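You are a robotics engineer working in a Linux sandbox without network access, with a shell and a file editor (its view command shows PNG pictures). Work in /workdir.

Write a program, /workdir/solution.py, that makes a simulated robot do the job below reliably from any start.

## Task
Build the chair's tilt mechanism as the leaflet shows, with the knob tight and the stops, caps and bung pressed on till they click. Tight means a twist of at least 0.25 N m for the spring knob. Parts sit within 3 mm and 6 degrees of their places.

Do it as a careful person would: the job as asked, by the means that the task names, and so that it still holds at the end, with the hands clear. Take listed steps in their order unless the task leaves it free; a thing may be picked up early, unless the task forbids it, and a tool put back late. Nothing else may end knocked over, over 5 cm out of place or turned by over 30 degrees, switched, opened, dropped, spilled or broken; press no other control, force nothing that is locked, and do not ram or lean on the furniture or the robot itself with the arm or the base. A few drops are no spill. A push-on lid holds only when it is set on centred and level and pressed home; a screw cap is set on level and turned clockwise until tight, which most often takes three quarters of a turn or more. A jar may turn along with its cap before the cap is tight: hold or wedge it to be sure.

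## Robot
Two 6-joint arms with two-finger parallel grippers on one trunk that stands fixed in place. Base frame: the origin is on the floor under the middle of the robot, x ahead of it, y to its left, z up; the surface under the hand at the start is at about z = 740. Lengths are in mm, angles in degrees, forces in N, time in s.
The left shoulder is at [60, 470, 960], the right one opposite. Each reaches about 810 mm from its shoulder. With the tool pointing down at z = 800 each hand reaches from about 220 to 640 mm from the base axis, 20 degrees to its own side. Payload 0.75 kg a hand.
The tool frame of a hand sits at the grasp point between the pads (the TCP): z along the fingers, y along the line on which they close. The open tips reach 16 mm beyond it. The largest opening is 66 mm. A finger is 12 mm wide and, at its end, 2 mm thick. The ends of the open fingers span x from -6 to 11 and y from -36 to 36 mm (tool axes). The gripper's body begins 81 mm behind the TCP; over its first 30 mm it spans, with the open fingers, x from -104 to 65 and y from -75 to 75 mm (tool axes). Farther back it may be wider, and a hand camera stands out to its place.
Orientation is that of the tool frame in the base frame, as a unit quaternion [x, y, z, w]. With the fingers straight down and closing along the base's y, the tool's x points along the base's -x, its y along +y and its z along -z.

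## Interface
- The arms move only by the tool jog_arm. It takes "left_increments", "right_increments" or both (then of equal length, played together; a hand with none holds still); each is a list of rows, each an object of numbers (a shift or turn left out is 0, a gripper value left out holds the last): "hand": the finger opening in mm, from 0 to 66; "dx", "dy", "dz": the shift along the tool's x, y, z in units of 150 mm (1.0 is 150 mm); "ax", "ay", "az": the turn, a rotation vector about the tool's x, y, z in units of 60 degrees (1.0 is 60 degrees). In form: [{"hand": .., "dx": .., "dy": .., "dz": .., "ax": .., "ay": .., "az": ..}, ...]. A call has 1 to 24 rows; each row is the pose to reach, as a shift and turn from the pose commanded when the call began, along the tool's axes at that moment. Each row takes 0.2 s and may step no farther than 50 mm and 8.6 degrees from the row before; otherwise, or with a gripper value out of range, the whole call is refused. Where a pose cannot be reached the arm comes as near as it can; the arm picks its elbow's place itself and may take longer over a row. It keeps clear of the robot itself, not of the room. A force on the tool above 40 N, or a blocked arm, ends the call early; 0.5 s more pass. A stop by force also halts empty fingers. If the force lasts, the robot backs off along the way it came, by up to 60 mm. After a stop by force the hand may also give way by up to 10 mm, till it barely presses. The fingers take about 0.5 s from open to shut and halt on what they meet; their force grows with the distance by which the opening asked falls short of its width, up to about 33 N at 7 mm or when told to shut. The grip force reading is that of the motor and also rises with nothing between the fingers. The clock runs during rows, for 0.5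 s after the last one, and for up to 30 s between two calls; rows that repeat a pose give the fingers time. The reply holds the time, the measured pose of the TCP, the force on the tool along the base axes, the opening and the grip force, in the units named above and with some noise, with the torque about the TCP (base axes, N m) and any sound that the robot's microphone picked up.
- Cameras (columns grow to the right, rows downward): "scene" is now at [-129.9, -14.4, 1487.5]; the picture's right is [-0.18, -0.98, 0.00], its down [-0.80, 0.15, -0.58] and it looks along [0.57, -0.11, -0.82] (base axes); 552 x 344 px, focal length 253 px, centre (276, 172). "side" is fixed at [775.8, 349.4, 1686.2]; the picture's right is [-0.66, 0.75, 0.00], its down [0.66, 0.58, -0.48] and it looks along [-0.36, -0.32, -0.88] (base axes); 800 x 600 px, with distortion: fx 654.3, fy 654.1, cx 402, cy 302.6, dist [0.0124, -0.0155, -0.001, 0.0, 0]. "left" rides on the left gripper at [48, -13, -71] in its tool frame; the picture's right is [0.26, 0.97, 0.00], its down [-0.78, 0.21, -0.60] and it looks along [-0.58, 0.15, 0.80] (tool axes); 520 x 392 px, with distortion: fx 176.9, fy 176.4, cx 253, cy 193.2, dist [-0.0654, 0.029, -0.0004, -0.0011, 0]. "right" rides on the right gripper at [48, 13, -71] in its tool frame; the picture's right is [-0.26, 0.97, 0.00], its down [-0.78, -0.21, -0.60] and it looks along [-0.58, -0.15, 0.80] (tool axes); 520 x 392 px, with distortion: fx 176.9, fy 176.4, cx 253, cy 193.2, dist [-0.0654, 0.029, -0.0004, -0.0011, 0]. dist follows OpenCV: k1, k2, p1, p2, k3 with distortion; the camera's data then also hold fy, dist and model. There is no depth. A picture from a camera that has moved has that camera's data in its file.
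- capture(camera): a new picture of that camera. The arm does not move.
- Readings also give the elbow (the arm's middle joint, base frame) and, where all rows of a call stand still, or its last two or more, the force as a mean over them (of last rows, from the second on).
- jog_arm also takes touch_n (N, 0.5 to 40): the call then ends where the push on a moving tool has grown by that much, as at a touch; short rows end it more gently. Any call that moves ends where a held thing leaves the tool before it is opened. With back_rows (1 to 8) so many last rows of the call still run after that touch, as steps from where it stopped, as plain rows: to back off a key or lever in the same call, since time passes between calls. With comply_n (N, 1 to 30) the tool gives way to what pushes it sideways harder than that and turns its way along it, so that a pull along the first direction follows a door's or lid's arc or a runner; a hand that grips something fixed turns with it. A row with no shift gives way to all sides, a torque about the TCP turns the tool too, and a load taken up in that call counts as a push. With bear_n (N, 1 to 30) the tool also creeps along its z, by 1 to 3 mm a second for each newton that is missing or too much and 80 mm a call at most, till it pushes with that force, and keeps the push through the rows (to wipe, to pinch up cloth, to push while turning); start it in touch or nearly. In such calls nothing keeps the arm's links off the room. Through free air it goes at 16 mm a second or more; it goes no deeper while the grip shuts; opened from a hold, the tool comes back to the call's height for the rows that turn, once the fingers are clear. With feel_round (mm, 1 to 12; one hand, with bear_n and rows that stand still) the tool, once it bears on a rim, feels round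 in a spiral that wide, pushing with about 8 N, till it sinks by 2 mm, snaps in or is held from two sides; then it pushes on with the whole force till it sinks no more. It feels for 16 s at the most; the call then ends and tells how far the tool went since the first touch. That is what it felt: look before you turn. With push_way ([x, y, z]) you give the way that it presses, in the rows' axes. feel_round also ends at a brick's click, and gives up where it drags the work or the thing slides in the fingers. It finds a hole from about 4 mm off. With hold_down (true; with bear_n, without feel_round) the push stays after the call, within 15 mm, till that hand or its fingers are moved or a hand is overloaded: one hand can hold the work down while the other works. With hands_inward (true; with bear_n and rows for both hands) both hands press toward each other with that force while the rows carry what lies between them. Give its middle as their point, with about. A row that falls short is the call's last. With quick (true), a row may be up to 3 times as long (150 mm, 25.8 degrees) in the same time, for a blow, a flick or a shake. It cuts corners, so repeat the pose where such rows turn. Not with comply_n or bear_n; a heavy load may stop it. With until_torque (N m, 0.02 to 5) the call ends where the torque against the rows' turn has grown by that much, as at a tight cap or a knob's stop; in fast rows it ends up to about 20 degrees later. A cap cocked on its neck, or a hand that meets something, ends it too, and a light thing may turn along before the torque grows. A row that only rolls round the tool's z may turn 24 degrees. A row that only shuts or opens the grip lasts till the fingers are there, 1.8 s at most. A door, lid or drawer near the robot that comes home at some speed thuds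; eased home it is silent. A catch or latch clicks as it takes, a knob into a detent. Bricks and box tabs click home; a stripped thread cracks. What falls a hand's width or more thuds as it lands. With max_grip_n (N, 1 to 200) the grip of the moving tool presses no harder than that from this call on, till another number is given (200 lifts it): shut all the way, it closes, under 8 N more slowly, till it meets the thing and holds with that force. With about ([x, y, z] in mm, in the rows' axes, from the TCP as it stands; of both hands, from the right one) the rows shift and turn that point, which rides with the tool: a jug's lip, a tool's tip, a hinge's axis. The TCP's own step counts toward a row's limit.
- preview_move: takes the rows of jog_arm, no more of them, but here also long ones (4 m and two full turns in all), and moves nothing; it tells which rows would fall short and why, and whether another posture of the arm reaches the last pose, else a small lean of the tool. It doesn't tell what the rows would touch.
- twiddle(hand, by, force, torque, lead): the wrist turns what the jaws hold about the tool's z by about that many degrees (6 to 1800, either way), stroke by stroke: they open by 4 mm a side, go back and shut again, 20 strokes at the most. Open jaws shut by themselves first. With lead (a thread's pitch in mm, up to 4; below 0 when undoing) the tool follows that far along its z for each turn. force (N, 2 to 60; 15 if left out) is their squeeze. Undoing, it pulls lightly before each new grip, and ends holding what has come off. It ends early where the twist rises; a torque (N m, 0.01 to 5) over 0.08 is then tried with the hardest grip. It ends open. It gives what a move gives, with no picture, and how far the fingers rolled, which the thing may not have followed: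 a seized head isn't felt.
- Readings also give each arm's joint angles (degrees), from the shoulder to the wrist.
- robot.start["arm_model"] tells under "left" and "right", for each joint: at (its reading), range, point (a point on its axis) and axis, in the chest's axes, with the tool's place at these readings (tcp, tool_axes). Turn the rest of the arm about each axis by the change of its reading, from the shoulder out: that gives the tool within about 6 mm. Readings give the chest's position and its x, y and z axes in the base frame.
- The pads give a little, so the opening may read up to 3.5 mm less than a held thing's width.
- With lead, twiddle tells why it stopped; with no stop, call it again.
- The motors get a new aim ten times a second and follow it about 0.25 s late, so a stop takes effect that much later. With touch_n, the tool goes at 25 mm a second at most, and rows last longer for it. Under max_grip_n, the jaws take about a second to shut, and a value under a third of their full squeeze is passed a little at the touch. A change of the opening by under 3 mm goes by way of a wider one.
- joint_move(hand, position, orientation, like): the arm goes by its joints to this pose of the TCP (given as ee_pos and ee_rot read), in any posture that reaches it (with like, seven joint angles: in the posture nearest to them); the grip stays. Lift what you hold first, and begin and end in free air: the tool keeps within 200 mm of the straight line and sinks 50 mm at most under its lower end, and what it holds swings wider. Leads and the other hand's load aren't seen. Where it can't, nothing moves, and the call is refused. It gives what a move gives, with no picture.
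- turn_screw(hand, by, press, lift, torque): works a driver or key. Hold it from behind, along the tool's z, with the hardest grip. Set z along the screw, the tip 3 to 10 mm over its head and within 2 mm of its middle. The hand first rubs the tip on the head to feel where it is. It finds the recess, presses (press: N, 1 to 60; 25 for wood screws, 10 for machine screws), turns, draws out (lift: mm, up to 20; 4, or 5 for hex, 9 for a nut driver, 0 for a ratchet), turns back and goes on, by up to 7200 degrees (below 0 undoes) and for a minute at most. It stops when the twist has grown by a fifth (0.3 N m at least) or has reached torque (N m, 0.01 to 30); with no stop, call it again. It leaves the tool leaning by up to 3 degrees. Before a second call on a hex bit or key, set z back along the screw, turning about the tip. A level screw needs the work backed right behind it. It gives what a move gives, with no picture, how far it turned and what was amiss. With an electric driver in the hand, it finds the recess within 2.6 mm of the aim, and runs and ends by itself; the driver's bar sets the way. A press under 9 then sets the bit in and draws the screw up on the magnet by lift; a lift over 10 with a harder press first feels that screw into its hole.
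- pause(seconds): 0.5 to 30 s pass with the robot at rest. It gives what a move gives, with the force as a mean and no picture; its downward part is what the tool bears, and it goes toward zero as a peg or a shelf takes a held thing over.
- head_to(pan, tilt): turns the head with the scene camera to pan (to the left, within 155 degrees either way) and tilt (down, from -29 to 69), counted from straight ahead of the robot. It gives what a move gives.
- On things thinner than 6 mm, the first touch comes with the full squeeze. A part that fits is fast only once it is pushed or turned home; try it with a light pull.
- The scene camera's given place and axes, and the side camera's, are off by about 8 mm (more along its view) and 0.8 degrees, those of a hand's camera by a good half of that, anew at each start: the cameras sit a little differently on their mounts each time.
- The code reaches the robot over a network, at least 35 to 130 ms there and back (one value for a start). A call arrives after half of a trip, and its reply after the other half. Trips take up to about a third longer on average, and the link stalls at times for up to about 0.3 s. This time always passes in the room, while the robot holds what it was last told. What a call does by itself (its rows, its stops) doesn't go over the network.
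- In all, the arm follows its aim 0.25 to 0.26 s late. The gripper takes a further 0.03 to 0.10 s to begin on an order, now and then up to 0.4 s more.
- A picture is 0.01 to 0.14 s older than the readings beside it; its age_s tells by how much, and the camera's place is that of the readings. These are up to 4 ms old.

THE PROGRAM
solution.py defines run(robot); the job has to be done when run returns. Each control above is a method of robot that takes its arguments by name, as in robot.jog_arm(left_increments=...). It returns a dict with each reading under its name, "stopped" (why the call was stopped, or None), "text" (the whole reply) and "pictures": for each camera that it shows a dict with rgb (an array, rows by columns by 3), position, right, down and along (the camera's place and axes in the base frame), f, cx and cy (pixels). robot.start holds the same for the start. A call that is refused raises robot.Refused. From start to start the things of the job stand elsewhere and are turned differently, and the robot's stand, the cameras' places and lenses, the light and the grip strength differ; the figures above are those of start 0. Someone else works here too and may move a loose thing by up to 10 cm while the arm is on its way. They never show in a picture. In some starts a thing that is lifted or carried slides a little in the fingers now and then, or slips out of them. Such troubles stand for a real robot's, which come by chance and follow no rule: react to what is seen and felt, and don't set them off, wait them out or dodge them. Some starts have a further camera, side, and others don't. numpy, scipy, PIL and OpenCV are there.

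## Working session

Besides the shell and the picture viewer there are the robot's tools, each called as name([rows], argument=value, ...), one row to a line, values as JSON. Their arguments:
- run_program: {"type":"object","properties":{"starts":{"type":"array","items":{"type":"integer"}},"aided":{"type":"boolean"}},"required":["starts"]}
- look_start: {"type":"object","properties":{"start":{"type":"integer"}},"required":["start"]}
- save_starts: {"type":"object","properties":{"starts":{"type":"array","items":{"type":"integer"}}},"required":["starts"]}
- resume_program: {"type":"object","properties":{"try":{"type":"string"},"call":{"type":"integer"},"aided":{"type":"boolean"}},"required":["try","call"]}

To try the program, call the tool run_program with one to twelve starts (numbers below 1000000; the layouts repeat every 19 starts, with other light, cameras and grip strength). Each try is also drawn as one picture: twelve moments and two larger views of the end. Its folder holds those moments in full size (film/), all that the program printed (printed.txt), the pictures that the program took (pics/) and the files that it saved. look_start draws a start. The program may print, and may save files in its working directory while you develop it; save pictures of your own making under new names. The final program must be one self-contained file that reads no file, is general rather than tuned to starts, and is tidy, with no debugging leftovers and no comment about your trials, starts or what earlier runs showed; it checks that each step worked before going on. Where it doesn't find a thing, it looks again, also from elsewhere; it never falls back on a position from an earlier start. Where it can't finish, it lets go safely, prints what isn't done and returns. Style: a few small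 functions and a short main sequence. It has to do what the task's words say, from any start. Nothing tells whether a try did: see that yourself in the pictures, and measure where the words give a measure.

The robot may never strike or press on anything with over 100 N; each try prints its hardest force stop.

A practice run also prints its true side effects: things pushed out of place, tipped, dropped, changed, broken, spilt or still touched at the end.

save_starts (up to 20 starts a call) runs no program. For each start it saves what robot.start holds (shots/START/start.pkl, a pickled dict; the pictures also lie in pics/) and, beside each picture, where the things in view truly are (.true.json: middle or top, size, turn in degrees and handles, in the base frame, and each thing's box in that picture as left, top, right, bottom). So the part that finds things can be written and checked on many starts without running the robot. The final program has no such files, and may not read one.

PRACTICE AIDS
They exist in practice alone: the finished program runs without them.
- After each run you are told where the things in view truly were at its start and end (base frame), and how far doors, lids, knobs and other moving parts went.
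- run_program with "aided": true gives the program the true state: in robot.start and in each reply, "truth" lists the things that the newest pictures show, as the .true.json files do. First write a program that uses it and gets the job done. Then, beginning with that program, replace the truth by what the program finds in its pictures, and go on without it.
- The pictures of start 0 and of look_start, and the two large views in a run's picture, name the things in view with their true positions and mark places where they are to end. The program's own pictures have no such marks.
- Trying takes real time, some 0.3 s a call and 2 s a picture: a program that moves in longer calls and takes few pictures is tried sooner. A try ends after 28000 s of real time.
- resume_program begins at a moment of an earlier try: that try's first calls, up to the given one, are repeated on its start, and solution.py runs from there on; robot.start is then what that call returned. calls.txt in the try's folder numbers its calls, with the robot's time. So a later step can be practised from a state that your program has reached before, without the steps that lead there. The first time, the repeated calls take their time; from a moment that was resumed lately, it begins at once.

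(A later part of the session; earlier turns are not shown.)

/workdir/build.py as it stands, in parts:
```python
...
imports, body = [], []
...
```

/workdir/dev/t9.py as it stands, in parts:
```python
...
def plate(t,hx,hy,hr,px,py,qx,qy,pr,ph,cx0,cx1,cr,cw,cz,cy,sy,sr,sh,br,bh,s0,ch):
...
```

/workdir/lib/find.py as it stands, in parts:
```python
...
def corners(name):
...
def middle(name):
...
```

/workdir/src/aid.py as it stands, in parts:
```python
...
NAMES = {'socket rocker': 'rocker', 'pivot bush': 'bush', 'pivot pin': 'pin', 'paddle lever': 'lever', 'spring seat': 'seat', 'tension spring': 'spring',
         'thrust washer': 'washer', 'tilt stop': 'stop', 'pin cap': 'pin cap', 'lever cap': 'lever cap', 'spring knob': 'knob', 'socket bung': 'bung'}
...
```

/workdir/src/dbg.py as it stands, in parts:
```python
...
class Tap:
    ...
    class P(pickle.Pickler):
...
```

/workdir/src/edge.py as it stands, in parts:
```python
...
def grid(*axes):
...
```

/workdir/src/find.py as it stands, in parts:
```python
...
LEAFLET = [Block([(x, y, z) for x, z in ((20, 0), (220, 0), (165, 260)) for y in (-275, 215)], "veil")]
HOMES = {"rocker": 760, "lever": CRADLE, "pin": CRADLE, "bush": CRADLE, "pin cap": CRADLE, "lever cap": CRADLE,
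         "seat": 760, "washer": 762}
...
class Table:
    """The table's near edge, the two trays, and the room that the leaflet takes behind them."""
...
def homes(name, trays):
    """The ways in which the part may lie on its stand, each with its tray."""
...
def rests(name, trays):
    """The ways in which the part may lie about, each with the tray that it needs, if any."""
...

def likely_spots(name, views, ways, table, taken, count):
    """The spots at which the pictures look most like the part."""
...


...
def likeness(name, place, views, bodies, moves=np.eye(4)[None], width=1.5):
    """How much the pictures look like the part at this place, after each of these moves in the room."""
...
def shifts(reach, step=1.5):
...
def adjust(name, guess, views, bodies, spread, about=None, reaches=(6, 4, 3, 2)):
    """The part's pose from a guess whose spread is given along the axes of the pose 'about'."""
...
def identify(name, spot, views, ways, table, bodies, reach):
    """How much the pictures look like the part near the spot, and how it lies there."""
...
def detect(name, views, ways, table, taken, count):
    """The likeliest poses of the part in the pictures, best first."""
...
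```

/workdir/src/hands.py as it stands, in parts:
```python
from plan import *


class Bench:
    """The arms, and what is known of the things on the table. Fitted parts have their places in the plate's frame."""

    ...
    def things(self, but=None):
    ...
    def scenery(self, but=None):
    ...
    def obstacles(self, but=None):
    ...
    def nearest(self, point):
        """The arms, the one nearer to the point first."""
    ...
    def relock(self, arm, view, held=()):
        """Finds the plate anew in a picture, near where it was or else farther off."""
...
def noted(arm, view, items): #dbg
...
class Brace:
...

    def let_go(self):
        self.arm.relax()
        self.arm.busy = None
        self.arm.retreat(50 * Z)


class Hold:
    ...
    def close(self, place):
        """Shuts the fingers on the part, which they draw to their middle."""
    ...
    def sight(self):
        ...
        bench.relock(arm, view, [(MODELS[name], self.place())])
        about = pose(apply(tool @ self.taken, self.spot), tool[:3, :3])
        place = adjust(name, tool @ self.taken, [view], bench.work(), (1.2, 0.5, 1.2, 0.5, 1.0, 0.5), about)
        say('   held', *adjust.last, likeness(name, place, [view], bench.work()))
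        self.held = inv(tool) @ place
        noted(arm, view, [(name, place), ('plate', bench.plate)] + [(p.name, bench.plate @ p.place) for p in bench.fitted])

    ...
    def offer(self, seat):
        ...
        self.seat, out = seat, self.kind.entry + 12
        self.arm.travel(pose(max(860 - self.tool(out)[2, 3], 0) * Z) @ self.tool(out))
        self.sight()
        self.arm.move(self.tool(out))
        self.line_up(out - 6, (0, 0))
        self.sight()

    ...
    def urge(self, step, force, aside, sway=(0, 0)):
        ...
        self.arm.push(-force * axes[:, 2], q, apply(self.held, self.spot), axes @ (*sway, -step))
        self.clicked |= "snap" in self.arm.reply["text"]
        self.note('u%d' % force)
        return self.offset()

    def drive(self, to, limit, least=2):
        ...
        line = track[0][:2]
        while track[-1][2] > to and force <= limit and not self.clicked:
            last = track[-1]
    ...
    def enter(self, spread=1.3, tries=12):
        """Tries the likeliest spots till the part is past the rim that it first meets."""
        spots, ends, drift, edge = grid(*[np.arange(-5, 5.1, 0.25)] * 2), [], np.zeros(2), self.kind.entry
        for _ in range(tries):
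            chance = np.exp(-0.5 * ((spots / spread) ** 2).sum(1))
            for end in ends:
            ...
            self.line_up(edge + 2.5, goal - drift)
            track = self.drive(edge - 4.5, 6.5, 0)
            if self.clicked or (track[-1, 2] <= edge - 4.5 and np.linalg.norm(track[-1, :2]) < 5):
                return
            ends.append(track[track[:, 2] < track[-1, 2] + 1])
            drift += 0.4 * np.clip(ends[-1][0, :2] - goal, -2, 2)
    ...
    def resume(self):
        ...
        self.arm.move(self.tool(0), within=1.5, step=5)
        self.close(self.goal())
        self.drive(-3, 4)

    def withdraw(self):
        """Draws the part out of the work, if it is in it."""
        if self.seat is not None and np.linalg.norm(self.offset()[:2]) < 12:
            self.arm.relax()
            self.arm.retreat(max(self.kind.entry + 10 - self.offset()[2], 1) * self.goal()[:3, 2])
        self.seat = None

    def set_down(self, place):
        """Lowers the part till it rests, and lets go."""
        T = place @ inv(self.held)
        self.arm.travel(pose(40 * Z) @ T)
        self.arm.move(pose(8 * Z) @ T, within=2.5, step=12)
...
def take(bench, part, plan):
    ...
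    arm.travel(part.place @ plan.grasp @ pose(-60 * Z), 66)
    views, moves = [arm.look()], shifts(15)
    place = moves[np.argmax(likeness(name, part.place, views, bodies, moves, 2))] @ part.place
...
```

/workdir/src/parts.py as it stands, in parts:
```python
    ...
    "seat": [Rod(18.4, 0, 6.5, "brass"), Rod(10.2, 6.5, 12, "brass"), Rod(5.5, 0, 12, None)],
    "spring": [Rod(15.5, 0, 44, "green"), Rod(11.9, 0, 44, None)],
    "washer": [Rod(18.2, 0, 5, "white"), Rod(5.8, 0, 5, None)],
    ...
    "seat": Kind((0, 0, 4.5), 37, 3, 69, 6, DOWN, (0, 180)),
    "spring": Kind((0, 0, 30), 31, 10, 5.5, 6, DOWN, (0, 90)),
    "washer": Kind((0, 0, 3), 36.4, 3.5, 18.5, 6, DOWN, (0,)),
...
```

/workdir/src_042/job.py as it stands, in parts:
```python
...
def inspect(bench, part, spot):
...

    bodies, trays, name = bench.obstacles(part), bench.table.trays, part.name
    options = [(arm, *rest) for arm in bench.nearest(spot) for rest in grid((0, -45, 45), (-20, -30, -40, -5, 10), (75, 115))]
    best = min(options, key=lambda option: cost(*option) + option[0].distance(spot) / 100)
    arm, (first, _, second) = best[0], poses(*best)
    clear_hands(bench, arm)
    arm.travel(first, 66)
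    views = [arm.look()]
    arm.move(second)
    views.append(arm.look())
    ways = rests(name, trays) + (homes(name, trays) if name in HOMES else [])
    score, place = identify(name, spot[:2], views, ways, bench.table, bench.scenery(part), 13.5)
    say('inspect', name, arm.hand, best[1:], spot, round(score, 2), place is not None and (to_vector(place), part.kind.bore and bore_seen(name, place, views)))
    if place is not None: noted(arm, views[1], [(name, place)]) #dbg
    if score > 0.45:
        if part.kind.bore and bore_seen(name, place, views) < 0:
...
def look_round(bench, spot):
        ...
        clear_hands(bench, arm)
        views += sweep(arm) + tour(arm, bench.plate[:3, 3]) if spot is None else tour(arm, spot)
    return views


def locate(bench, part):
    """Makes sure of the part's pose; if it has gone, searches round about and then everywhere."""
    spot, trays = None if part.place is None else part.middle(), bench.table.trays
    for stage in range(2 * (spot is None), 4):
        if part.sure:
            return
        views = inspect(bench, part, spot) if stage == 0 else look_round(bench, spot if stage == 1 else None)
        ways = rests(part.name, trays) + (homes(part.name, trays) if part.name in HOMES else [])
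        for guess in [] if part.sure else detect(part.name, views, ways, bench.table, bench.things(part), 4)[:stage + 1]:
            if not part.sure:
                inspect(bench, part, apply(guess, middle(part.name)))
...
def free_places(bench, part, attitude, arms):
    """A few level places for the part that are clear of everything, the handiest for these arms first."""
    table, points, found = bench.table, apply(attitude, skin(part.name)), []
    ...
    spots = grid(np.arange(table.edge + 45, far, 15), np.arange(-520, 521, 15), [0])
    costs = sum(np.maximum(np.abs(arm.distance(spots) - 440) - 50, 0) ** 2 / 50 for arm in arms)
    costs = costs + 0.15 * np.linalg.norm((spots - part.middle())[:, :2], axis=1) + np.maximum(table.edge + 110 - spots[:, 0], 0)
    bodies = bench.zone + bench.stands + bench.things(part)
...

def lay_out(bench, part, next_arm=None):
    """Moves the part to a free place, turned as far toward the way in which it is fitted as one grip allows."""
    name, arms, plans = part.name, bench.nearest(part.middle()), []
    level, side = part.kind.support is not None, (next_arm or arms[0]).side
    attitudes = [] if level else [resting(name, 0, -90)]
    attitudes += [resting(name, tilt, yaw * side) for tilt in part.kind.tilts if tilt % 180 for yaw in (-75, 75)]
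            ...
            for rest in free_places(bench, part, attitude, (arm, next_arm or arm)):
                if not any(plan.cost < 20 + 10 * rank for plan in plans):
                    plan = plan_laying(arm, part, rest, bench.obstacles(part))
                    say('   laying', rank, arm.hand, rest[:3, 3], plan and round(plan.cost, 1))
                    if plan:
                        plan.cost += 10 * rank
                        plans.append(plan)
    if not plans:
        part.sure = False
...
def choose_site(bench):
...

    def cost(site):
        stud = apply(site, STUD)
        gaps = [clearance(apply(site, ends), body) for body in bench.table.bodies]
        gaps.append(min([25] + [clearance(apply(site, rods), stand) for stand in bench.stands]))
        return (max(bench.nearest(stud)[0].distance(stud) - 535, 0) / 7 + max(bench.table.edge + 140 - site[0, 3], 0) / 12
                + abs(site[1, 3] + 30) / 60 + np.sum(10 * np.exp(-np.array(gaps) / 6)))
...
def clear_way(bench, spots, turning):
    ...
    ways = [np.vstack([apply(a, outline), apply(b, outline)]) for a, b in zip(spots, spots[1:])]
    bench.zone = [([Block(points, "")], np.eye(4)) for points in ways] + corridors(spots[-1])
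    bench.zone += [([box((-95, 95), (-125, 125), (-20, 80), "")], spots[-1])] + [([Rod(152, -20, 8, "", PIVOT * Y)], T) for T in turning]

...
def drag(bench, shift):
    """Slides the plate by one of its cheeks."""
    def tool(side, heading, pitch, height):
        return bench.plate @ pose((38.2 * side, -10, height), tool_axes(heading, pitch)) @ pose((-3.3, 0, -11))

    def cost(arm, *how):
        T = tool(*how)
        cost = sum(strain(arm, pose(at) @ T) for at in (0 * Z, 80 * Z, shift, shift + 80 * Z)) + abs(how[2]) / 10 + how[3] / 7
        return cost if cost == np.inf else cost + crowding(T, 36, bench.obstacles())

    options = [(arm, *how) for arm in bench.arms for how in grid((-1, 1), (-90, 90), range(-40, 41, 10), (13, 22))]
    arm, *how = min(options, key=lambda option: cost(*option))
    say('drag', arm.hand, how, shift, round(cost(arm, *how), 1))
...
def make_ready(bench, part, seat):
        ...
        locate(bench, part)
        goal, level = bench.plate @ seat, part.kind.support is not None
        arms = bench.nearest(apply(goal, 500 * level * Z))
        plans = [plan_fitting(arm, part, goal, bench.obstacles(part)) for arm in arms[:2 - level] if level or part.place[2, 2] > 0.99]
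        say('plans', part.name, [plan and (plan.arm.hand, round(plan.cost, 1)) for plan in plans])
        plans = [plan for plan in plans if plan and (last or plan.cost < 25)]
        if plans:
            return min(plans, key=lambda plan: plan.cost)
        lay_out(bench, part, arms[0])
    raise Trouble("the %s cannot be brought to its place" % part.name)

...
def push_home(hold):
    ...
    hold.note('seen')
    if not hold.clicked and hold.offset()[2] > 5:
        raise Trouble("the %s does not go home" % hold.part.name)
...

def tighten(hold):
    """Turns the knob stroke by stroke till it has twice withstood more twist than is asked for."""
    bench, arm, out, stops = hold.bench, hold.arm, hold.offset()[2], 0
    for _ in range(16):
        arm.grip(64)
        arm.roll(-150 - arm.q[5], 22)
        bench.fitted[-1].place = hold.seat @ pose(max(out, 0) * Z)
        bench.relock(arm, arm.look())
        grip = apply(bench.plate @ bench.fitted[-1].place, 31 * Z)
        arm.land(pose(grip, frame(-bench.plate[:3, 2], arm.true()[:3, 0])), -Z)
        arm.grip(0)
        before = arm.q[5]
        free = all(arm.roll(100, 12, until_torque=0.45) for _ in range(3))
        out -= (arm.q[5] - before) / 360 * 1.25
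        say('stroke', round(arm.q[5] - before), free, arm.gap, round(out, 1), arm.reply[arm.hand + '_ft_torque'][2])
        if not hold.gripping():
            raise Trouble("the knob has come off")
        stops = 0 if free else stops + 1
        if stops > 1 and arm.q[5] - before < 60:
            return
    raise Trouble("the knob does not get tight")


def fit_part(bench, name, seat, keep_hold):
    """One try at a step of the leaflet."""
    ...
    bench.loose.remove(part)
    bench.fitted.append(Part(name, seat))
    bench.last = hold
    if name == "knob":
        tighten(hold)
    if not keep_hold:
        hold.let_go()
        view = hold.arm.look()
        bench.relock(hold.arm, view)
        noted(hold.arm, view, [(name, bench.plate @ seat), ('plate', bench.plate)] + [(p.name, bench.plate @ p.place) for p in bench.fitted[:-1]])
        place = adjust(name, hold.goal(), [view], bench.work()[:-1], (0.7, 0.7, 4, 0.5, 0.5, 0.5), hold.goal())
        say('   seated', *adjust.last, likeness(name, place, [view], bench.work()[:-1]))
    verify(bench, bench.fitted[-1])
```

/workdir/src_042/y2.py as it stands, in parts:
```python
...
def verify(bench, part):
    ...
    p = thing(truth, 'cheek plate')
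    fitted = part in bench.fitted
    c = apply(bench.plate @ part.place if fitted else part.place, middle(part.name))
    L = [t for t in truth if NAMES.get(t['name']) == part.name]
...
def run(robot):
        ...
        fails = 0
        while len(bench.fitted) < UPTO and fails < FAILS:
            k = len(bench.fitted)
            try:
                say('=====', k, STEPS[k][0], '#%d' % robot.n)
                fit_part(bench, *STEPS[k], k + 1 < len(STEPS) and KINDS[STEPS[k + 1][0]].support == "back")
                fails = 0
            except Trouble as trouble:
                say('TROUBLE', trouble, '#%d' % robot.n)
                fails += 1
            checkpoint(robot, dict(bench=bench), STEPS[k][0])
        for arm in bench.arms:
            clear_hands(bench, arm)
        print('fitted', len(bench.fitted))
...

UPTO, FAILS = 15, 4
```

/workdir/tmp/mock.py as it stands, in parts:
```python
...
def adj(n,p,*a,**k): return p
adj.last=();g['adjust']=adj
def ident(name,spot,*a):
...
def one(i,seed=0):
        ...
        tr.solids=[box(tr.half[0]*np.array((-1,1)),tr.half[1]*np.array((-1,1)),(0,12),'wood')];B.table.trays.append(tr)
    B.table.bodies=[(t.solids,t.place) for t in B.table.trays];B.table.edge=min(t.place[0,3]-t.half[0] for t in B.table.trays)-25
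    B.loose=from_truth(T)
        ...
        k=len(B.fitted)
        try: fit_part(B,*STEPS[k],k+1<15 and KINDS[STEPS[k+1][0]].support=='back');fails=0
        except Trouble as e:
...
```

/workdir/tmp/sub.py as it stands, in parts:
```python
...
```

View /workdir/tmp/a.png

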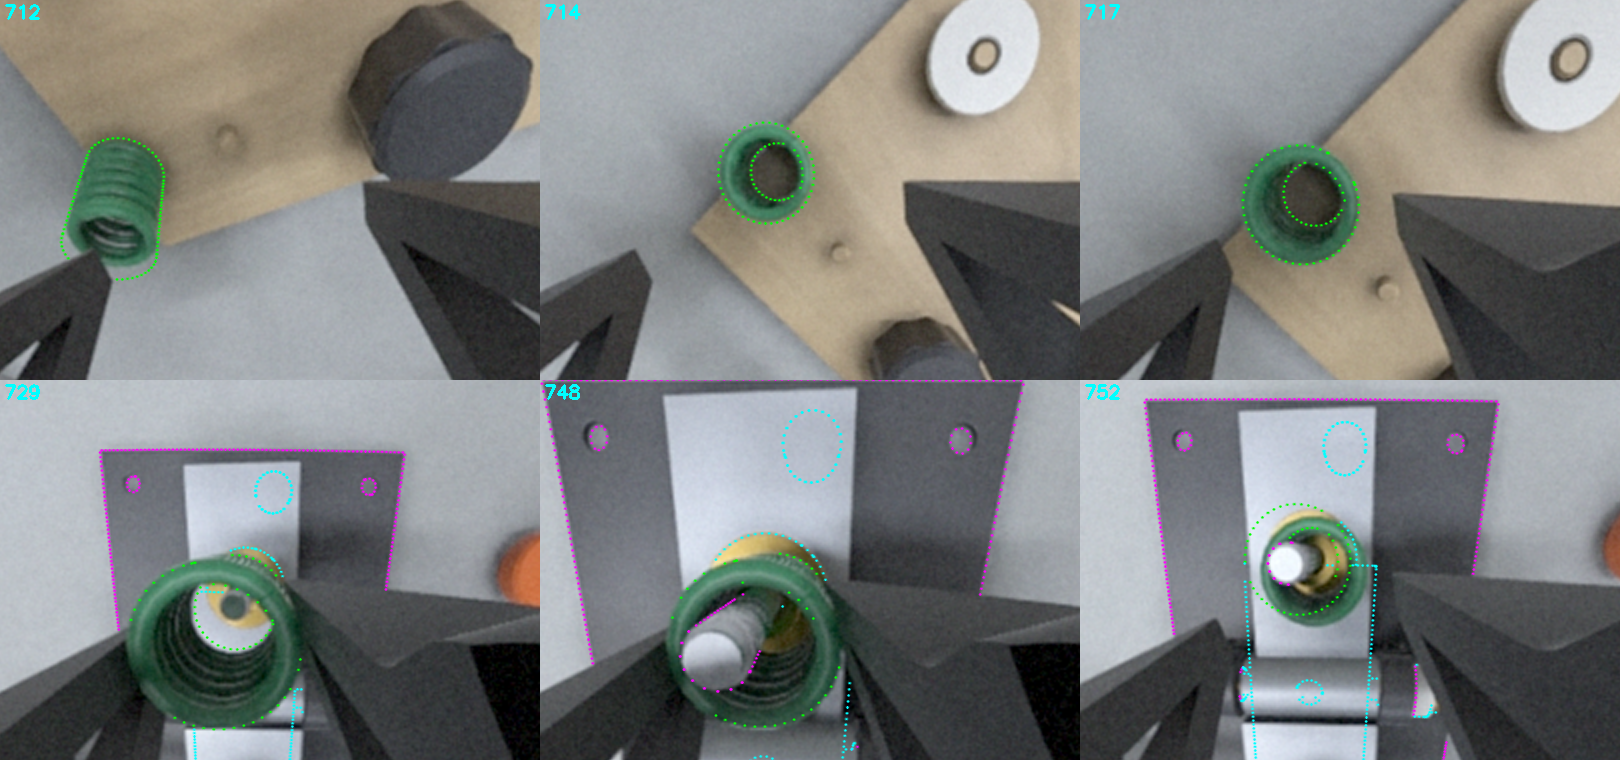

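```bash
cd /workdir/tmp; cat > t3.py <<'E'
from rp import *
r=Run('042_start2',707);B=r.b;p=[p for p in B.loose if p.name=='spring'][0]
print([t for t in r.view(717).truth if 'tension' in t['name']])
for R,c,ri in ((15.5,0.01,11.9),(15.3,1.5,11.9),(15.2,1.7,11.7),(15.1,1.7,11.5),(15.3,1.7,11.5)):
    MODELS['spring']=[Rod((R-c*.7,R),0,c,'green'),Rod(R,c,44-c,'green'),Rod((R,R-c*.7),44-c,44,'green'),Rod(ri,0,44,None)]
    T=pose((550.5,-527,753));out=[]
    for V in ((710,712),(714,),(714,717),(710,712,714,717)):
        V=[r.view(n) for n in V];P=adjust('spring',T,V,B.scenery(p),(4,4,3,1,1,4));out+=[P[:3,3],adjust.last[1],round(likeness('spring',P,V,B.scenery(p))[0],2)]
    print(R,c,ri,*out)
E
python t3.py
```

```text
[{'name': 'tension spring', 'centre': [552.0, -525.0, 774.0], 'size': [31.0, 31.0, 44.0], 'yaw': -176.0, 'tilt': 0, 'foot_top_z': [752.0, 796.0]}]
15.5 0.01 11.9 [ 550.5 -527.   750.2] [234 263] 0.63 [ 549.5 -526.6  749.3] [193 200] 0.77 [ 549.9 -526.8  747.3] [403 408] 0.8 [ 550.6 -526.9  750. ] [598 662] 0.66
15.3 1.5 11.9 [ 550.5 -527.1  753.6] [227 286] 0.63 [ 549.5 -526.5  751. ] [131 136] 0.78 [ 549.7 -526.8  749.4] [274 275] 0.79 [ 550.6 -527.2  752.4] [539 614] 0.65
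15.2 1.7 11.7 [ 550.4 -527.1  753.5] [233 285] 0.67 [ 549.6 -526.5  751.7] [157 163] 0.78 [ 549.7 -526.9  750.1] [275 275] 0.8 [ 550.5 -527.   752.6] [542 608] 0.69
15.1 1.7 11.5 [ 550.4 -527.1  753.5] [231 285] 0.69 [ 549.5 -526.5  752.7] [151 159] 0.78 [ 550.1 -526.5  751.5] [300 307] 0.79 [ 550.2 -526.9  752.8] [546 603] 0.7
15.3 1.7 11.5 [ 550.5 -527.1  753.5] [227 286] 0.64 [ 549.5 -526.6  750.8] [136 136] 0.8 [ 549.7 -526.8  750. ] [279 279] 0.81 [ 550.4 -527.   752.5] [536 608] 0.66
```

```bash
cd /workdir/tmp; python - <<'E'
from sub import sub
sub('parts.py','"spring": [Rod(15.5, 0, 44, "green"), Rod(11.9, 0, 44, None)],','"spring": [Rod((13.9, 15.1), 0, 1.7, "green"), Rod(15.1, 1.7, 42.3, "green"), Rod((15.1, 13.9), 42.3, 44, "green"),\n               Rod(11.5, 0, 44, None)],','31, 10, 5.5, 6','30.5, 10, 8.5, 6')
E
cat > t4.py <<'E'
from rp import *
SLIDES = np.array([to_pose(v) for v in grid(np.arange(-9, 9.1, 1.5), [0], np.arange(-9, 9.1, 1.5), [0], np.arange(-20, 21, 4), [0])])
import time
for run in sys.argv[1:]:
    r=Run(run)
    for n,h,mount,gap,items in r.notes:
        name=items[0][0]
        if len(items)<2 or name=='rocker' or abs(gap-KINDS[name].width)>3: continue
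        v=r.view(n+1);tool=v.place@inv(mount);place=v.place@items[0][1]
        bodies=[(MODELS[k],v.place@T@(pose((0,56,-14)) if k=='rocker' else np.eye(4))) for k,T in items[1:]]
        z=apply(inv(place),apply(tool,(3.3,0,11)))[2] if KINDS[name].stage else KINDS[name].spot[2]
        about=pose(apply(place,z*Z),tool[:3,:3]);moves=about@SLIDES@inv(about);out=[]
        for true in (np.zeros(6),(2,0,4,0,6,0)):
            guess=about@inv(to_pose(np.array(true,float)))@inv(about)@place
            sc=likeness(name,guess,[v],bodies,moves)
            P=[adjust(name,T,[v],bodies,(1.2,.5,1.2,.5,1,.5),about) for T in (guess,moves[sc.argmax()]@guess)]
            out+=['%.2f %.2f'%tuple(likeness(name,T,[v],bodies)[0] for T in P),*[(apply(inv(tool),T[:3,3])-apply(inv(tool),place[:3,3]))[::2].round().astype(int) for T in P],'|']
        print(n+1,name,*out)
E
python t4.py 042_start2
```

```text
128 stop 0.94 0.94 [ 0 -1] [ 1 -3] | 0.94 0.95 [ 1 -3] [ 1 -3] |
133 stop 0.93 0.92 [0 0] [ 1 -3] | 0.89 0.93 [ 0 -3] [ 1 -2] |
142 stop 0.92 0.94 [0 0] [ 1 -3] | 0.72 0.93 [ 0 -3] [ 1 -2] |
198 stop 0.94 0.94 [0 0] [0 0] | 0.96 0.95 [ 0 -2] [ 1 -2] |
202 stop 0.94 0.94 [0 0] [0 0] | 0.97 0.95 [ 0 -2] [ 1 -2] |
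209 stop 0.93 0.93 [0 0] [0 0] | 0.96 0.91 [ 0 -2] [0 0] |
266 stop 0.87 0.87 [0 0] [0 0] | 0.84 0.86 [ 0 -2] [-1  0] |
272 stop 0.97 0.97 [0 0] [0 0] | 0.96 0.98 [ 0 -2] [ 1 -2] |
283 stop 0.95 0.95 [0 0] [0 0] | 0.97 0.95 [ 0 -2] [ 1 -2] |
356 bush 0.31 0.44 [0 0] [2 1] | 0.43 0.47 [-1 -2] [-4  1] |
361 bush 0.80 0.71 [0 0] [1 0] | 0.68 0.78 [ 0 -2] [1 0] |
391 bush 0.55 0.80 [0 0] [ 4 -3] | 0.29 0.90 [-1 -2] [2 0] |
418 bush 0.91 0.91 [0 0] [0 0] | 0.75 0.73 [ 0 -1] [ 1 -1] |
424 bush 0.88 0.89 [0 0] [0 1] | 0.86 0.89 [ 0 -1] [ 1 -2] |
441 bush 0.72 0.97 [0 0] [1 0] | -0.07 0.51 [-3 -2] [  7 -11] |
459 pin 0.78 0.80 [0 0] [0 2] | 0.78 0.80 [-4  1] [-3  1] |
464 pin 0.70 0.74 [0 1] [0 3] | 0.65 0.74 [-5  2] [-3 -2] |
484 pin 0.00 0.00 [0 0] [-29  11] | 0.00 0.00 [-7  3] [-36  11] |
529 pin cap 0.91 0.90 [0 0] [ 1 -1] | 0.76 0.92 [ 0 -2] [ 1 -1] |
535 pin cap 0.90 0.89 [0 0] [ 0 -1] | 0.68 0.91 [ 0 -2] [ 1 -2] |
547 pin cap 0.95 0.95 [0 0] [0 0] | 0.90 0.92 [ 0 -2] [ 1 -1] |
577 lever 0.69 0.62 [0 0] [5 5] | 0.65 0.71 [-5  1] [1 3] |
583 lever 0.85 0.86 [0 0] [ 0 -2] | 0.82 0.84 [-3  1] [ 0 -1] |
597 lever 0.80 0.97 [0 0] [-3  3] | 0.46 0.84 [-4  1] [-8 10] |
603 lever 0.89 0.89 [0 0] [0 0] | 0.42 0.88 [-6  4] [ 1 -1] |
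615 lever 0.89 0.89 [0 0] [0 0] | 0.22 0.90 [-7  4] [ 2 -5] |
637 lever cap 0.32 0.54 [0 0] [1 4] | 0.44 0.56 [ 0 -3] [1 4] |
641 lever cap 0.57 0.57 [0 0] [ 1 -1] | 0.52 0.57 [ 0 -2] [1 0] |
656 lever cap 0.34 0.59 [0 0] [1 2] | 0.25 0.58 [ 0 -2] [2 1] |
677 seat 0.63 0.64 [0 0] [0 0] | 0.61 0.66 [ 0 -1] [-1  2] |
683 seat 0.71 0.71 [0 0] [0 0] | 0.62 0.70 [ 0 -1] [0 1] |
703 seat 0.90 0.91 [0 0] [0 1] | 0.63 0.96 [ 0 -4] [ 1 -1] |
725 spring 0.80 0.81 [ 1 -3] [ 0 -3] | 0.67 0.81 [-3 -4] [ 1 -3] |
729 spring 0.76 0.75 [ 1 -3] [ 2 -3] | 0.74 0.80 [-2 -4] [ 1 -3] |
748 spring 0.81 0.83 [ 1 -2] [ 1 -3] | 0.77 0.80 [-3 -4] [-3 -4] |
773 washer 0.43 0.46 [0 0] [0 0] | 0.39 0.43 [ 0 -3] [0 0] |
779 washer 0.42 0.48 [0 0] [ 0 -1] | 0.48 0.49 [ 0 -1] [0 0] |
797 washer 0.35 0.33 [0 0] [ 0 -1] | 0.33 0.36 [ 0 -3] [0 0] |
```

```bash
cd /workdir/tmp; python - <<'E'
from sub import sub
sub('hands.py','''from plan import *

''','''from plan import *

SLIDES = np.array([to_pose(v) for v in grid(np.arange(-9, 9.1, 1.5), [0], np.arange(-9, 9.1, 1.5), [0], np.arange(-20, 21, 4), [0])])

''','''        about = pose(apply(tool @ self.taken, self.spot), tool[:3, :3])
        place = adjust(name, tool @ self.taken, [view], bench.work(), (1.2, 0.5, 1.2, 0.5, 1.0, 0.5), about)
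        say('   held', *adjust.last, likeness(name, place, [view], bench.work()))
        self.held = inv(tool) @ place
''','''        about, work = pose(apply(tool @ self.taken, self.spot), tool[:3, :3]), bench.work()
        place = adjust(name, tool @ self.taken, [view], work, (1.2, 0.5, 1.2, 0.5, 1.0, 0.5), about)
        say('   held', *adjust.last, likeness(name, place, [view], work))
        if likeness(name, place, [view], work)[0] < 0.3:
            moves = about @ SLIDES @ inv(about)
            slid = moves[np.argmax(likeness(name, tool @ self.taken, [view], work, moves))] @ tool @ self.taken
            slid = adjust(name, slid, [view], work, (1.2, 0.5, 1.2, 0.5, 2.0, 0.5), about)
            say('SLID?', to_vector(inv(about) @ slid @ inv(tool @ self.taken) @ about), likeness(name, slid, [view], work))
            if likeness(name, slid, [view], work)[0] > 0.6:
                place, self.taken = slid, inv(tool) @ slid
        self.held = inv(tool) @ place
        verify(bench, self)
''','''        self.arm.travel(pose(max(860 - self.tool(out)[2, 3], 0) * Z) @ self.tool(out))
        self.sight()
        self.arm.move(self.tool(out))
''','''        above = pose(max(848 - apply(self.goal() @ pose(out * Z), corners(self.part.name))[:, 2].min(), 0) * Z)
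        self.arm.travel(above @ self.tool(out))
        self.sight()
        if above[2, 3] > 20 and not self.kind.support:
            self.arm.move(above @ self.tool(out), within=3)
        self.arm.move(self.tool(out))
''','''        self.clicked |= "snap" in self.arm.reply["text"]
''','''        self.clicked |= "snap" in self.arm.reply["text"] and self.offset()[2] < 6
''','''    def let_go(self):
        self.arm.relax()
        self.arm.grip(min(''','''    def levered(self):
        """Whether a part that is held beside its axis has caught on something and prises the fingers apart."""
        return self.spot[:2].any() and self.arm.gap > self.width + 0.5

    def let_go(self):
        self.arm.relax()
        self.arm.grip(min(''','force <= limit and not self.clicked:','force <= limit and not self.clicked and not self.levered():',
'''np.zeros(2), self.kind.entry
''','''np.zeros(2), self.kind.entry
        past = edge - 4.5 - np.linalg.norm(self.spot[:2]) / 22
''','''            track = self.drive(edge - 4.5, 6.5, 0)
            if self.clicked or (track[-1, 2] <= edge - 4.5 and np.linalg.norm(track[-1, :2]) < 5):
                return
''','''            track = self.drive(past, 6.5, 0)
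            if self.levered():
                track = track[:1 + np.argmax(track[:, 2] < edge - 2)]
                track[:, 2] = np.maximum(track[:, 2], edge)
            if self.clicked or (track[-1, 2] <= past and np.linalg.norm(track[-1, :2]) < 5):
                return
''','''        self.close(self.goal())
        self.drive(-3, 4)
''','''        self.close(self.goal())
        self.drive(-3, 4)

    def sits(self):
        """Looks whether the part that was let go is in its seat."""
        name, view = self.part.name, self.arm.look()
        self.bench.relock(self.arm, view)
        work = [body for body in self.bench.work() if not np.allclose(body[1], self.goal())]
        place = adjust(name, self.goal(), [view], work, (1.5, 1.5, 2, 0.5, 0.5, 0.5), self.goal())
        miss = (inv(self.goal()) @ place)[:3, 3]
        say('   seated', *adjust.last, likeness(name, place, [view], work))
        noted(self.arm, view, [(name, place), ('plate', self.bench.plate)] + [(p.name, self.bench.plate @ p.place) for p in self.bench.fitted[:-1]])
        return np.linalg.norm(miss[:2]) < 3 and miss[2] < 4 and likeness(name, place, [view], work)[0] > 0.25
''','views, moves = [arm.look()], shifts(15)','views, moves = [arm.look()], shifts(18)')

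sub('job.py','''    bodies, trays, name = bench.obstacles(part), bench.table.trays, part.name
    options = [(arm, *rest) for arm in bench.nearest(spot) for rest in grid((0, -45, 45), (-20, -30, -40, -5, 10), (75, 115))]
    best = min(options, key=lambda option: cost(*option) + option[0].distance(spot) / 100)
''','''    bodies, trays, name = bench.obstacles(part), bench.table.trays, part.name
    large = np.ptp(corners(name), axis=0).max() > 100
    options = [(arm, *rest) for arm in bench.nearest(spot)
               for rest in grid((0, -45, 45), (-20, -30, -40, -5, 10), (125, 160) if large else (75, 115))]
    best = min(options, key=lambda option: cost(*option) + option[0].distance(spot) / 100)
    if cost(*best) == np.inf:
        return []
''','bench.scenery(part), 13.5)','bench.scenery(part), 54 if large else 15)','if score > 0.45:','if score > (0.4 if large else 0.45):',
'''    for stage in range(2 * (spot is None), 4):
        if part.sure:
            return
        views = inspect(bench, part, spot) if stage == 0 else look_round(bench, spot if stage == 1 else None)
        ways = rests(part.name, trays) + (homes(part.name, trays) if part.name in HOMES else [])
        for guess in [] if part.sure else detect(part.name, views, ways, bench.table, bench.things(part), 4)[:stage + 1]:
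''','''    for stage in range(2 * (spot is None), 3):
        if part.sure:
            return
        views = inspect(bench, part, spot) if stage == 0 else look_round(bench, spot if stage == 1 else None)
        if part.sure or not views:
            continue
        ways = all_rests(part.name, bench.table.trays)
        for guess in detect(part.name, views, ways, bench.table, bench.things(part), 4 + stage)[:stage + 1]:
''','''    spot, trays = None if part.place is None else part.middle(), bench.table.trays
''','''    spot = None if part.place is None else part.middle()
''','''    ways = rests(name, trays) + (homes(name, trays) if name in HOMES else [])
    score, place = identify(name, spot[:2], views, ways, bench.table,''','''    score, place = identify(name, spot[:2], views, all_rests(name, trays), bench.table,''',
'''if spot is None else tour(arm, spot)
    return views''','''if spot is None else tour(arm, spot)
    if spot is None:
        bench.table = Table(views)
    return views''',
'''    costs = sum(np.maximum(np.abs(arm.distance(spots) - 440) - 50, 0) ** 2 / 50 for arm in arms)
''','''    costs = sum(np.maximum(np.abs(arm.distance(spots) - 440) - 50, 0) ** 2 / softness for arm, softness in zip(arms[::-1], (30, 90)))
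''','the handiest for these arms first.','the handiest for these arms first; the last arm counts most.',
'''def lay_out(bench, part, next_arm=None):
    """Moves the part to a free place, turned as far toward the way in which it is fitted as one grip allows."""
    name, arms, plans = part.name, bench.nearest(part.middle()), []
    level, side = part.kind.support is not None, (next_arm or arms[0]).side
''','''def fitting_arms(bench, part, goal):
    """The arms that may fit the part, the likelier one first; a level part goes in from its own side."""
    return bench.nearest(apply(goal, 500 * Z))[:1] if part.kind.support else bench.nearest(goal[:3, 3])


def best_fitting(bench, part, place, goal):
    """The best plan for fitting the part as it lies at this place, or None."""
    if not part.kind.support and place[2, 2] < 0.99:
        return None
    plans = [plan_fitting(arm, Part(part.name, place), goal, bench.obstacles(part)) for arm in fitting_arms(bench, part, goal)]
    say('plans', part.name, [plan and (plan.arm.hand, round(plan.cost, 1)) for plan in plans])
    return min(filter(None, plans), key=lambda plan: plan.cost, default=None)


def lay_out(bench, part, goal=None):
    """Moves the part to a free place, turned as far toward the way in which it is fitted as one grip allows."""
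    name, arms, plans = part.name, bench.nearest(part.middle()), []
    next_arm = None if goal is None else fitting_arms(bench, part, goal)[0]
    level, side = part.kind.support is not None, (next_arm or arms[0]).side
''','''                if not any(plan.cost < 20 + 10 * rank for plan in plans):
                    plan = plan_laying(arm, part, rest, bench.obstacles(part))
                    say('   laying', rank, arm.hand, rest[:3, 3], plan and round(plan.cost, 1))
                    if plan:
                        plan.cost += 10 * rank
                        plans.append(plan)
''','''                if any(plan.cost < 20 + 10 * rank for plan in plans):
                    break
                plan = plan_laying(arm, part, rest, bench.obstacles(part))
                say('   laying', rank, arm.hand, rest[:3, 3], plan and round(plan.cost, 1))
                if plan:
                    later = goal is not None and best_fitting(bench, part, rest, goal)
                    plan.cost += 10 * rank + (0 if goal is None else min(later.cost, 25) if later else 25)
                    plans.append(plan)
''','''        goal, level = bench.plate @ seat, part.kind.support is not None
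        arms = bench.nearest(apply(goal, 500 * level * Z))
        plans = [plan_fitting(arm, part, goal, bench.obstacles(part)) for arm in arms[:2 - level] if level or part.place[2, 2] > 0.99]
        say('plans', part.name, [plan and (plan.arm.hand, round(plan.cost, 1)) for plan in plans])
        plans = [plan for plan in plans if plan and (last or plan.cost < 25)]
        if plans:
            return min(plans, key=lambda plan: plan.cost)
        lay_out(bench, part, arms[0])
''','''        plan = best_fitting(bench, part, part.place, bench.plate @ seat)
        if plan and (last or plan.cost < 20):
            return plan
        lay_out(bench, part, bench.plate @ seat)
''','''        return (max(bench.nearest(stud)[0].distance(stud) - 535, 0) / 7 + max''','''        far = min(max(arm.distance(stud) - 535, 0) / 7 + 8 * (arm is not turner) for arm in bench.arms)
        return (far + max''','''
    def cost(site):
''','''    knob = next(part for part in bench.loose if part.name == "knob")
    turner = None if knob.place is None else bench.nearest(knob.middle())[0]

    def cost(site):
''',' + corridors(spots[-1])\n',' + corridors(spots[-1]) * (len(bench.fitted) < 10)\n',
'''    """Slides the plate by one of its cheeks."""
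    def tool(side, heading, pitch, height):
        return bench.plate @ pose((38.2 * side, -10, height), tool_axes(heading, pitch)) @ pose((-3.3, 0, -11))
''','''    """Slides the plate by one of its cheeks or by the stud."""
    def tool(x, y, z, heading, pitch):
        return bench.plate @ pose((x, y, z), tool_axes(heading, pitch)) @ pose((-3.3, 0, -11))
''','+ abs(how[2]) / 10 + how[3] / 7','+ abs(how[4]) / 10 + how[2] / 5',
'''    options = [(arm, *how) for arm in bench.arms for how in grid((-1, 1), (-90, 90), range(-40, 41, 10), (13, 22))]
''','''    grips = np.vstack([grid((-38.2, 38.2), [PIVOT[1]], (13, 22), (-90, 90), range(-40, 41, 10)),
                       grid([0], [STUD[1]], [60], range(0, 360, 30), range(-40, 1, 10))])
    options = [(arm, *how) for arm in bench.arms for how in grips]
''','crowding(T, 36, bench.obstacles())','crowding(T, (15, 36), bench.obstacles())',
'''    if not hold.clicked and hold.offset()[2] > 5:''','''    if not hold.clicked and (hold.offset()[2] > 5 or hold.levered()):''',
'''def tighten(hold):
    """Turns the knob stroke by stroke till it has twice withstood more twist than is asked for."""
    bench, arm, out, stops = hold.bench, hold.arm, hold.offset()[2], 0
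    for _ in range(16):
        arm.grip(64)
        arm.roll(-150 - arm.q[5], 22)
        bench.fitted[-1].place = hold.seat @ pose(max(out, 0) * Z)
        bench.relock(arm, arm.look())
        grip = apply(bench.plate @ bench.fitted[-1].place, 31 * Z)
        arm.land(pose(grip, frame(-bench.plate[:3, 2], arm.true()[:3, 0])), -Z)
''','''def tighten(bench):
    """Turns the knob stroke by stroke till it has twice withstood more twist than is asked for."""
    hold, arm, knob, stops = bench.last, bench.last.arm, bench.fitted[-1], 0
    for _ in range(16):
        arm.grip(64)
        arm.roll(-150 - arm.q[5], 22)
        bench.relock(arm, arm.look())
        arm.land(pose(apply(bench.plate @ knob.place, 31 * Z), frame(-bench.plate[:3, 2], arm.true()[:3, 0])), -Z)
''','''        out -= (arm.q[5] - before) / 360 * 1.25
        say('stroke', round(arm.q[5] - before), free, arm.gap, round(out, 1), arm.reply[arm.hand + '_ft_torque'][2])
''','''        knob.place[2, 3] = max(knob.place[2, 3] - (arm.q[5] - before) / 360 * 1.25, hold.seat[2, 3])
        say('stroke', round(arm.q[5] - before), free, arm.gap, round(knob.place[2, 3], 1), arm.reply[arm.hand + '_ft_torque'][2])
''','''        if stops > 1 and arm.q[5] - before < 60:
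            return
''','''        if stops > 1 and arm.q[5] - before < 60:
            hold.let_go()
            hold.sits()
            verify(bench, knob)
            return
''','''    bench.fitted.append(Part(name, seat))
    bench.last = hold
    if name == "knob":
        tighten(hold)
    if not keep_hold:
        hold.let_go()
        view = hold.arm.look()
        bench.relock(hold.arm, view)
        noted(hold.arm, view, [(name, bench.plate @ seat), ('plate', bench.plate)] + [(p.name, bench.plate @ p.place) for p in bench.fitted[:-1]])
        place = adjust(name, hold.goal(), [view], bench.work()[:-1], (0.7, 0.7, 4, 0.5, 0.5, 0.5), hold.goal())
        say('   seated', *adjust.last, likeness(name, place, [view], bench.work()[:-1]))
    verify(bench, bench.fitted[-1])
''','''    bench.fitted.append(Part(name, seat @ pose(hold.offset()[2] * (name == "knob") * Z)))
    bench.last = hold
    if not keep_hold:
        hold.let_go()
        if not hold.sits():
            say('NOT SEATED')
    verify(bench, bench.fitted[-1])
''')
sub('find.py','''def likely_spots(''','''def all_rests(name, trays):
    return rests(name, trays) + (homes(name, trays) if name in HOMES else [])


def likely_spots(''')
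sub('y2.py','''    fitted = part in bench.fitted
''','''    if isinstance(part, Hold):
        T, name = part.place(), part.part.name
        L = [t for t in truth if NAMES.get(t['name']) == name]
        if L and p:
            c = apply(T, middle(name)); t = min(L, key=lambda t: np.linalg.norm(c - t['centre']))
            P = flat(*p['centre'][:2], p['yaw'], TABLE)
            say('   inhand', apply(inv(bench.plate), c) - apply(inv(P), t['centre']), t['tilt'], round(np.degrees(np.arccos(np.clip(T[2, 2], -1, 1)))))
        return
    fitted = part in bench.fitted
''','''        while len(bench.fitted) < UPTO and fails < FAILS:
            k = len(bench.fitted)
            try:
                say('=====', k, STEPS[k][0], '#%d' % robot.n)
                fit_part(bench, *STEPS[k], k + 1 < len(STEPS) and KINDS[STEPS[k + 1][0]].support == "back")
                fails = 0
            except Trouble as trouble:
''','''        while len(bench.fitted) < UPTO and fails < FAILS:
            k = len(bench.fitted)
            try:
                say('=====', k, STEPS[k][0], '#%d' % robot.n)
                if k == 14 and bench.last.arm.busy:
                    tighten(bench)
                else:
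                    fit_part(bench, *STEPS[k], k == 13 or k + 1 < len(STEPS) and KINDS[STEPS[k + 1][0]].support == "back")
                fails = 0
            except (Trouble, robot.Refused) as trouble:
                fails += 'to be found' in str(trouble)
''','UPTO, FAILS = 15, 4','UPTO, FAILS = 15, 3')
s=open('mock.py').read()
s=s.replace("B.table.bodies=[(t.solids,t.place) for t in B.table.trays];","B.table.bodies=[(t.solids,t.place) for t in B.table.trays]+[(LEAFLET,flat(max(t.place[0,3]+t.half[0] for t in B.table.trays),np.mean([t.place[1,3] for t in B.table.trays]),0,TABLE))];")
s=s.replace("-t.half[0] for t in B.table.trays)-25","-t.half[0] for t in B.table.trays)-30")
s=s.replace("try: fit_part(B,*STEPS[k],k+1<15 and KINDS[STEPS[k+1][0]].support=='back');fails=0","try: fit_part(B,*STEPS[k],k+1<15 and KINDS[STEPS[k+1][0]].support=='back');fails=0;k==13 and tight(B.last)")
s=s.replace("adj.last=();","Hold.sits=lambda s:True;adj.last=();")
open('mock.py','w').write(s)
E
cd ..; python build.py aid y2; cd tmp;  (OMP_NUM_THREADS=1 python mock.py 0 1 2 3 4 5 6 7 8 > ma.txt 2>&1 & OMP_NUM_THREADS=1 python mock.py 9 10 11 12 13 14 16 17 18 > mb.txt 2>&1; wait); cat ma.txt mb.txt | grep -E "=====|TROUBLE|HIT|edge|Error|drag" | tr '\n' ' ' | sed 's/=====/\n/g' | cut -c1-330
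```

```text
Still running in the background as job /tmp/bash_jobs.1000/25debd33ea1d (pid 8130).
```

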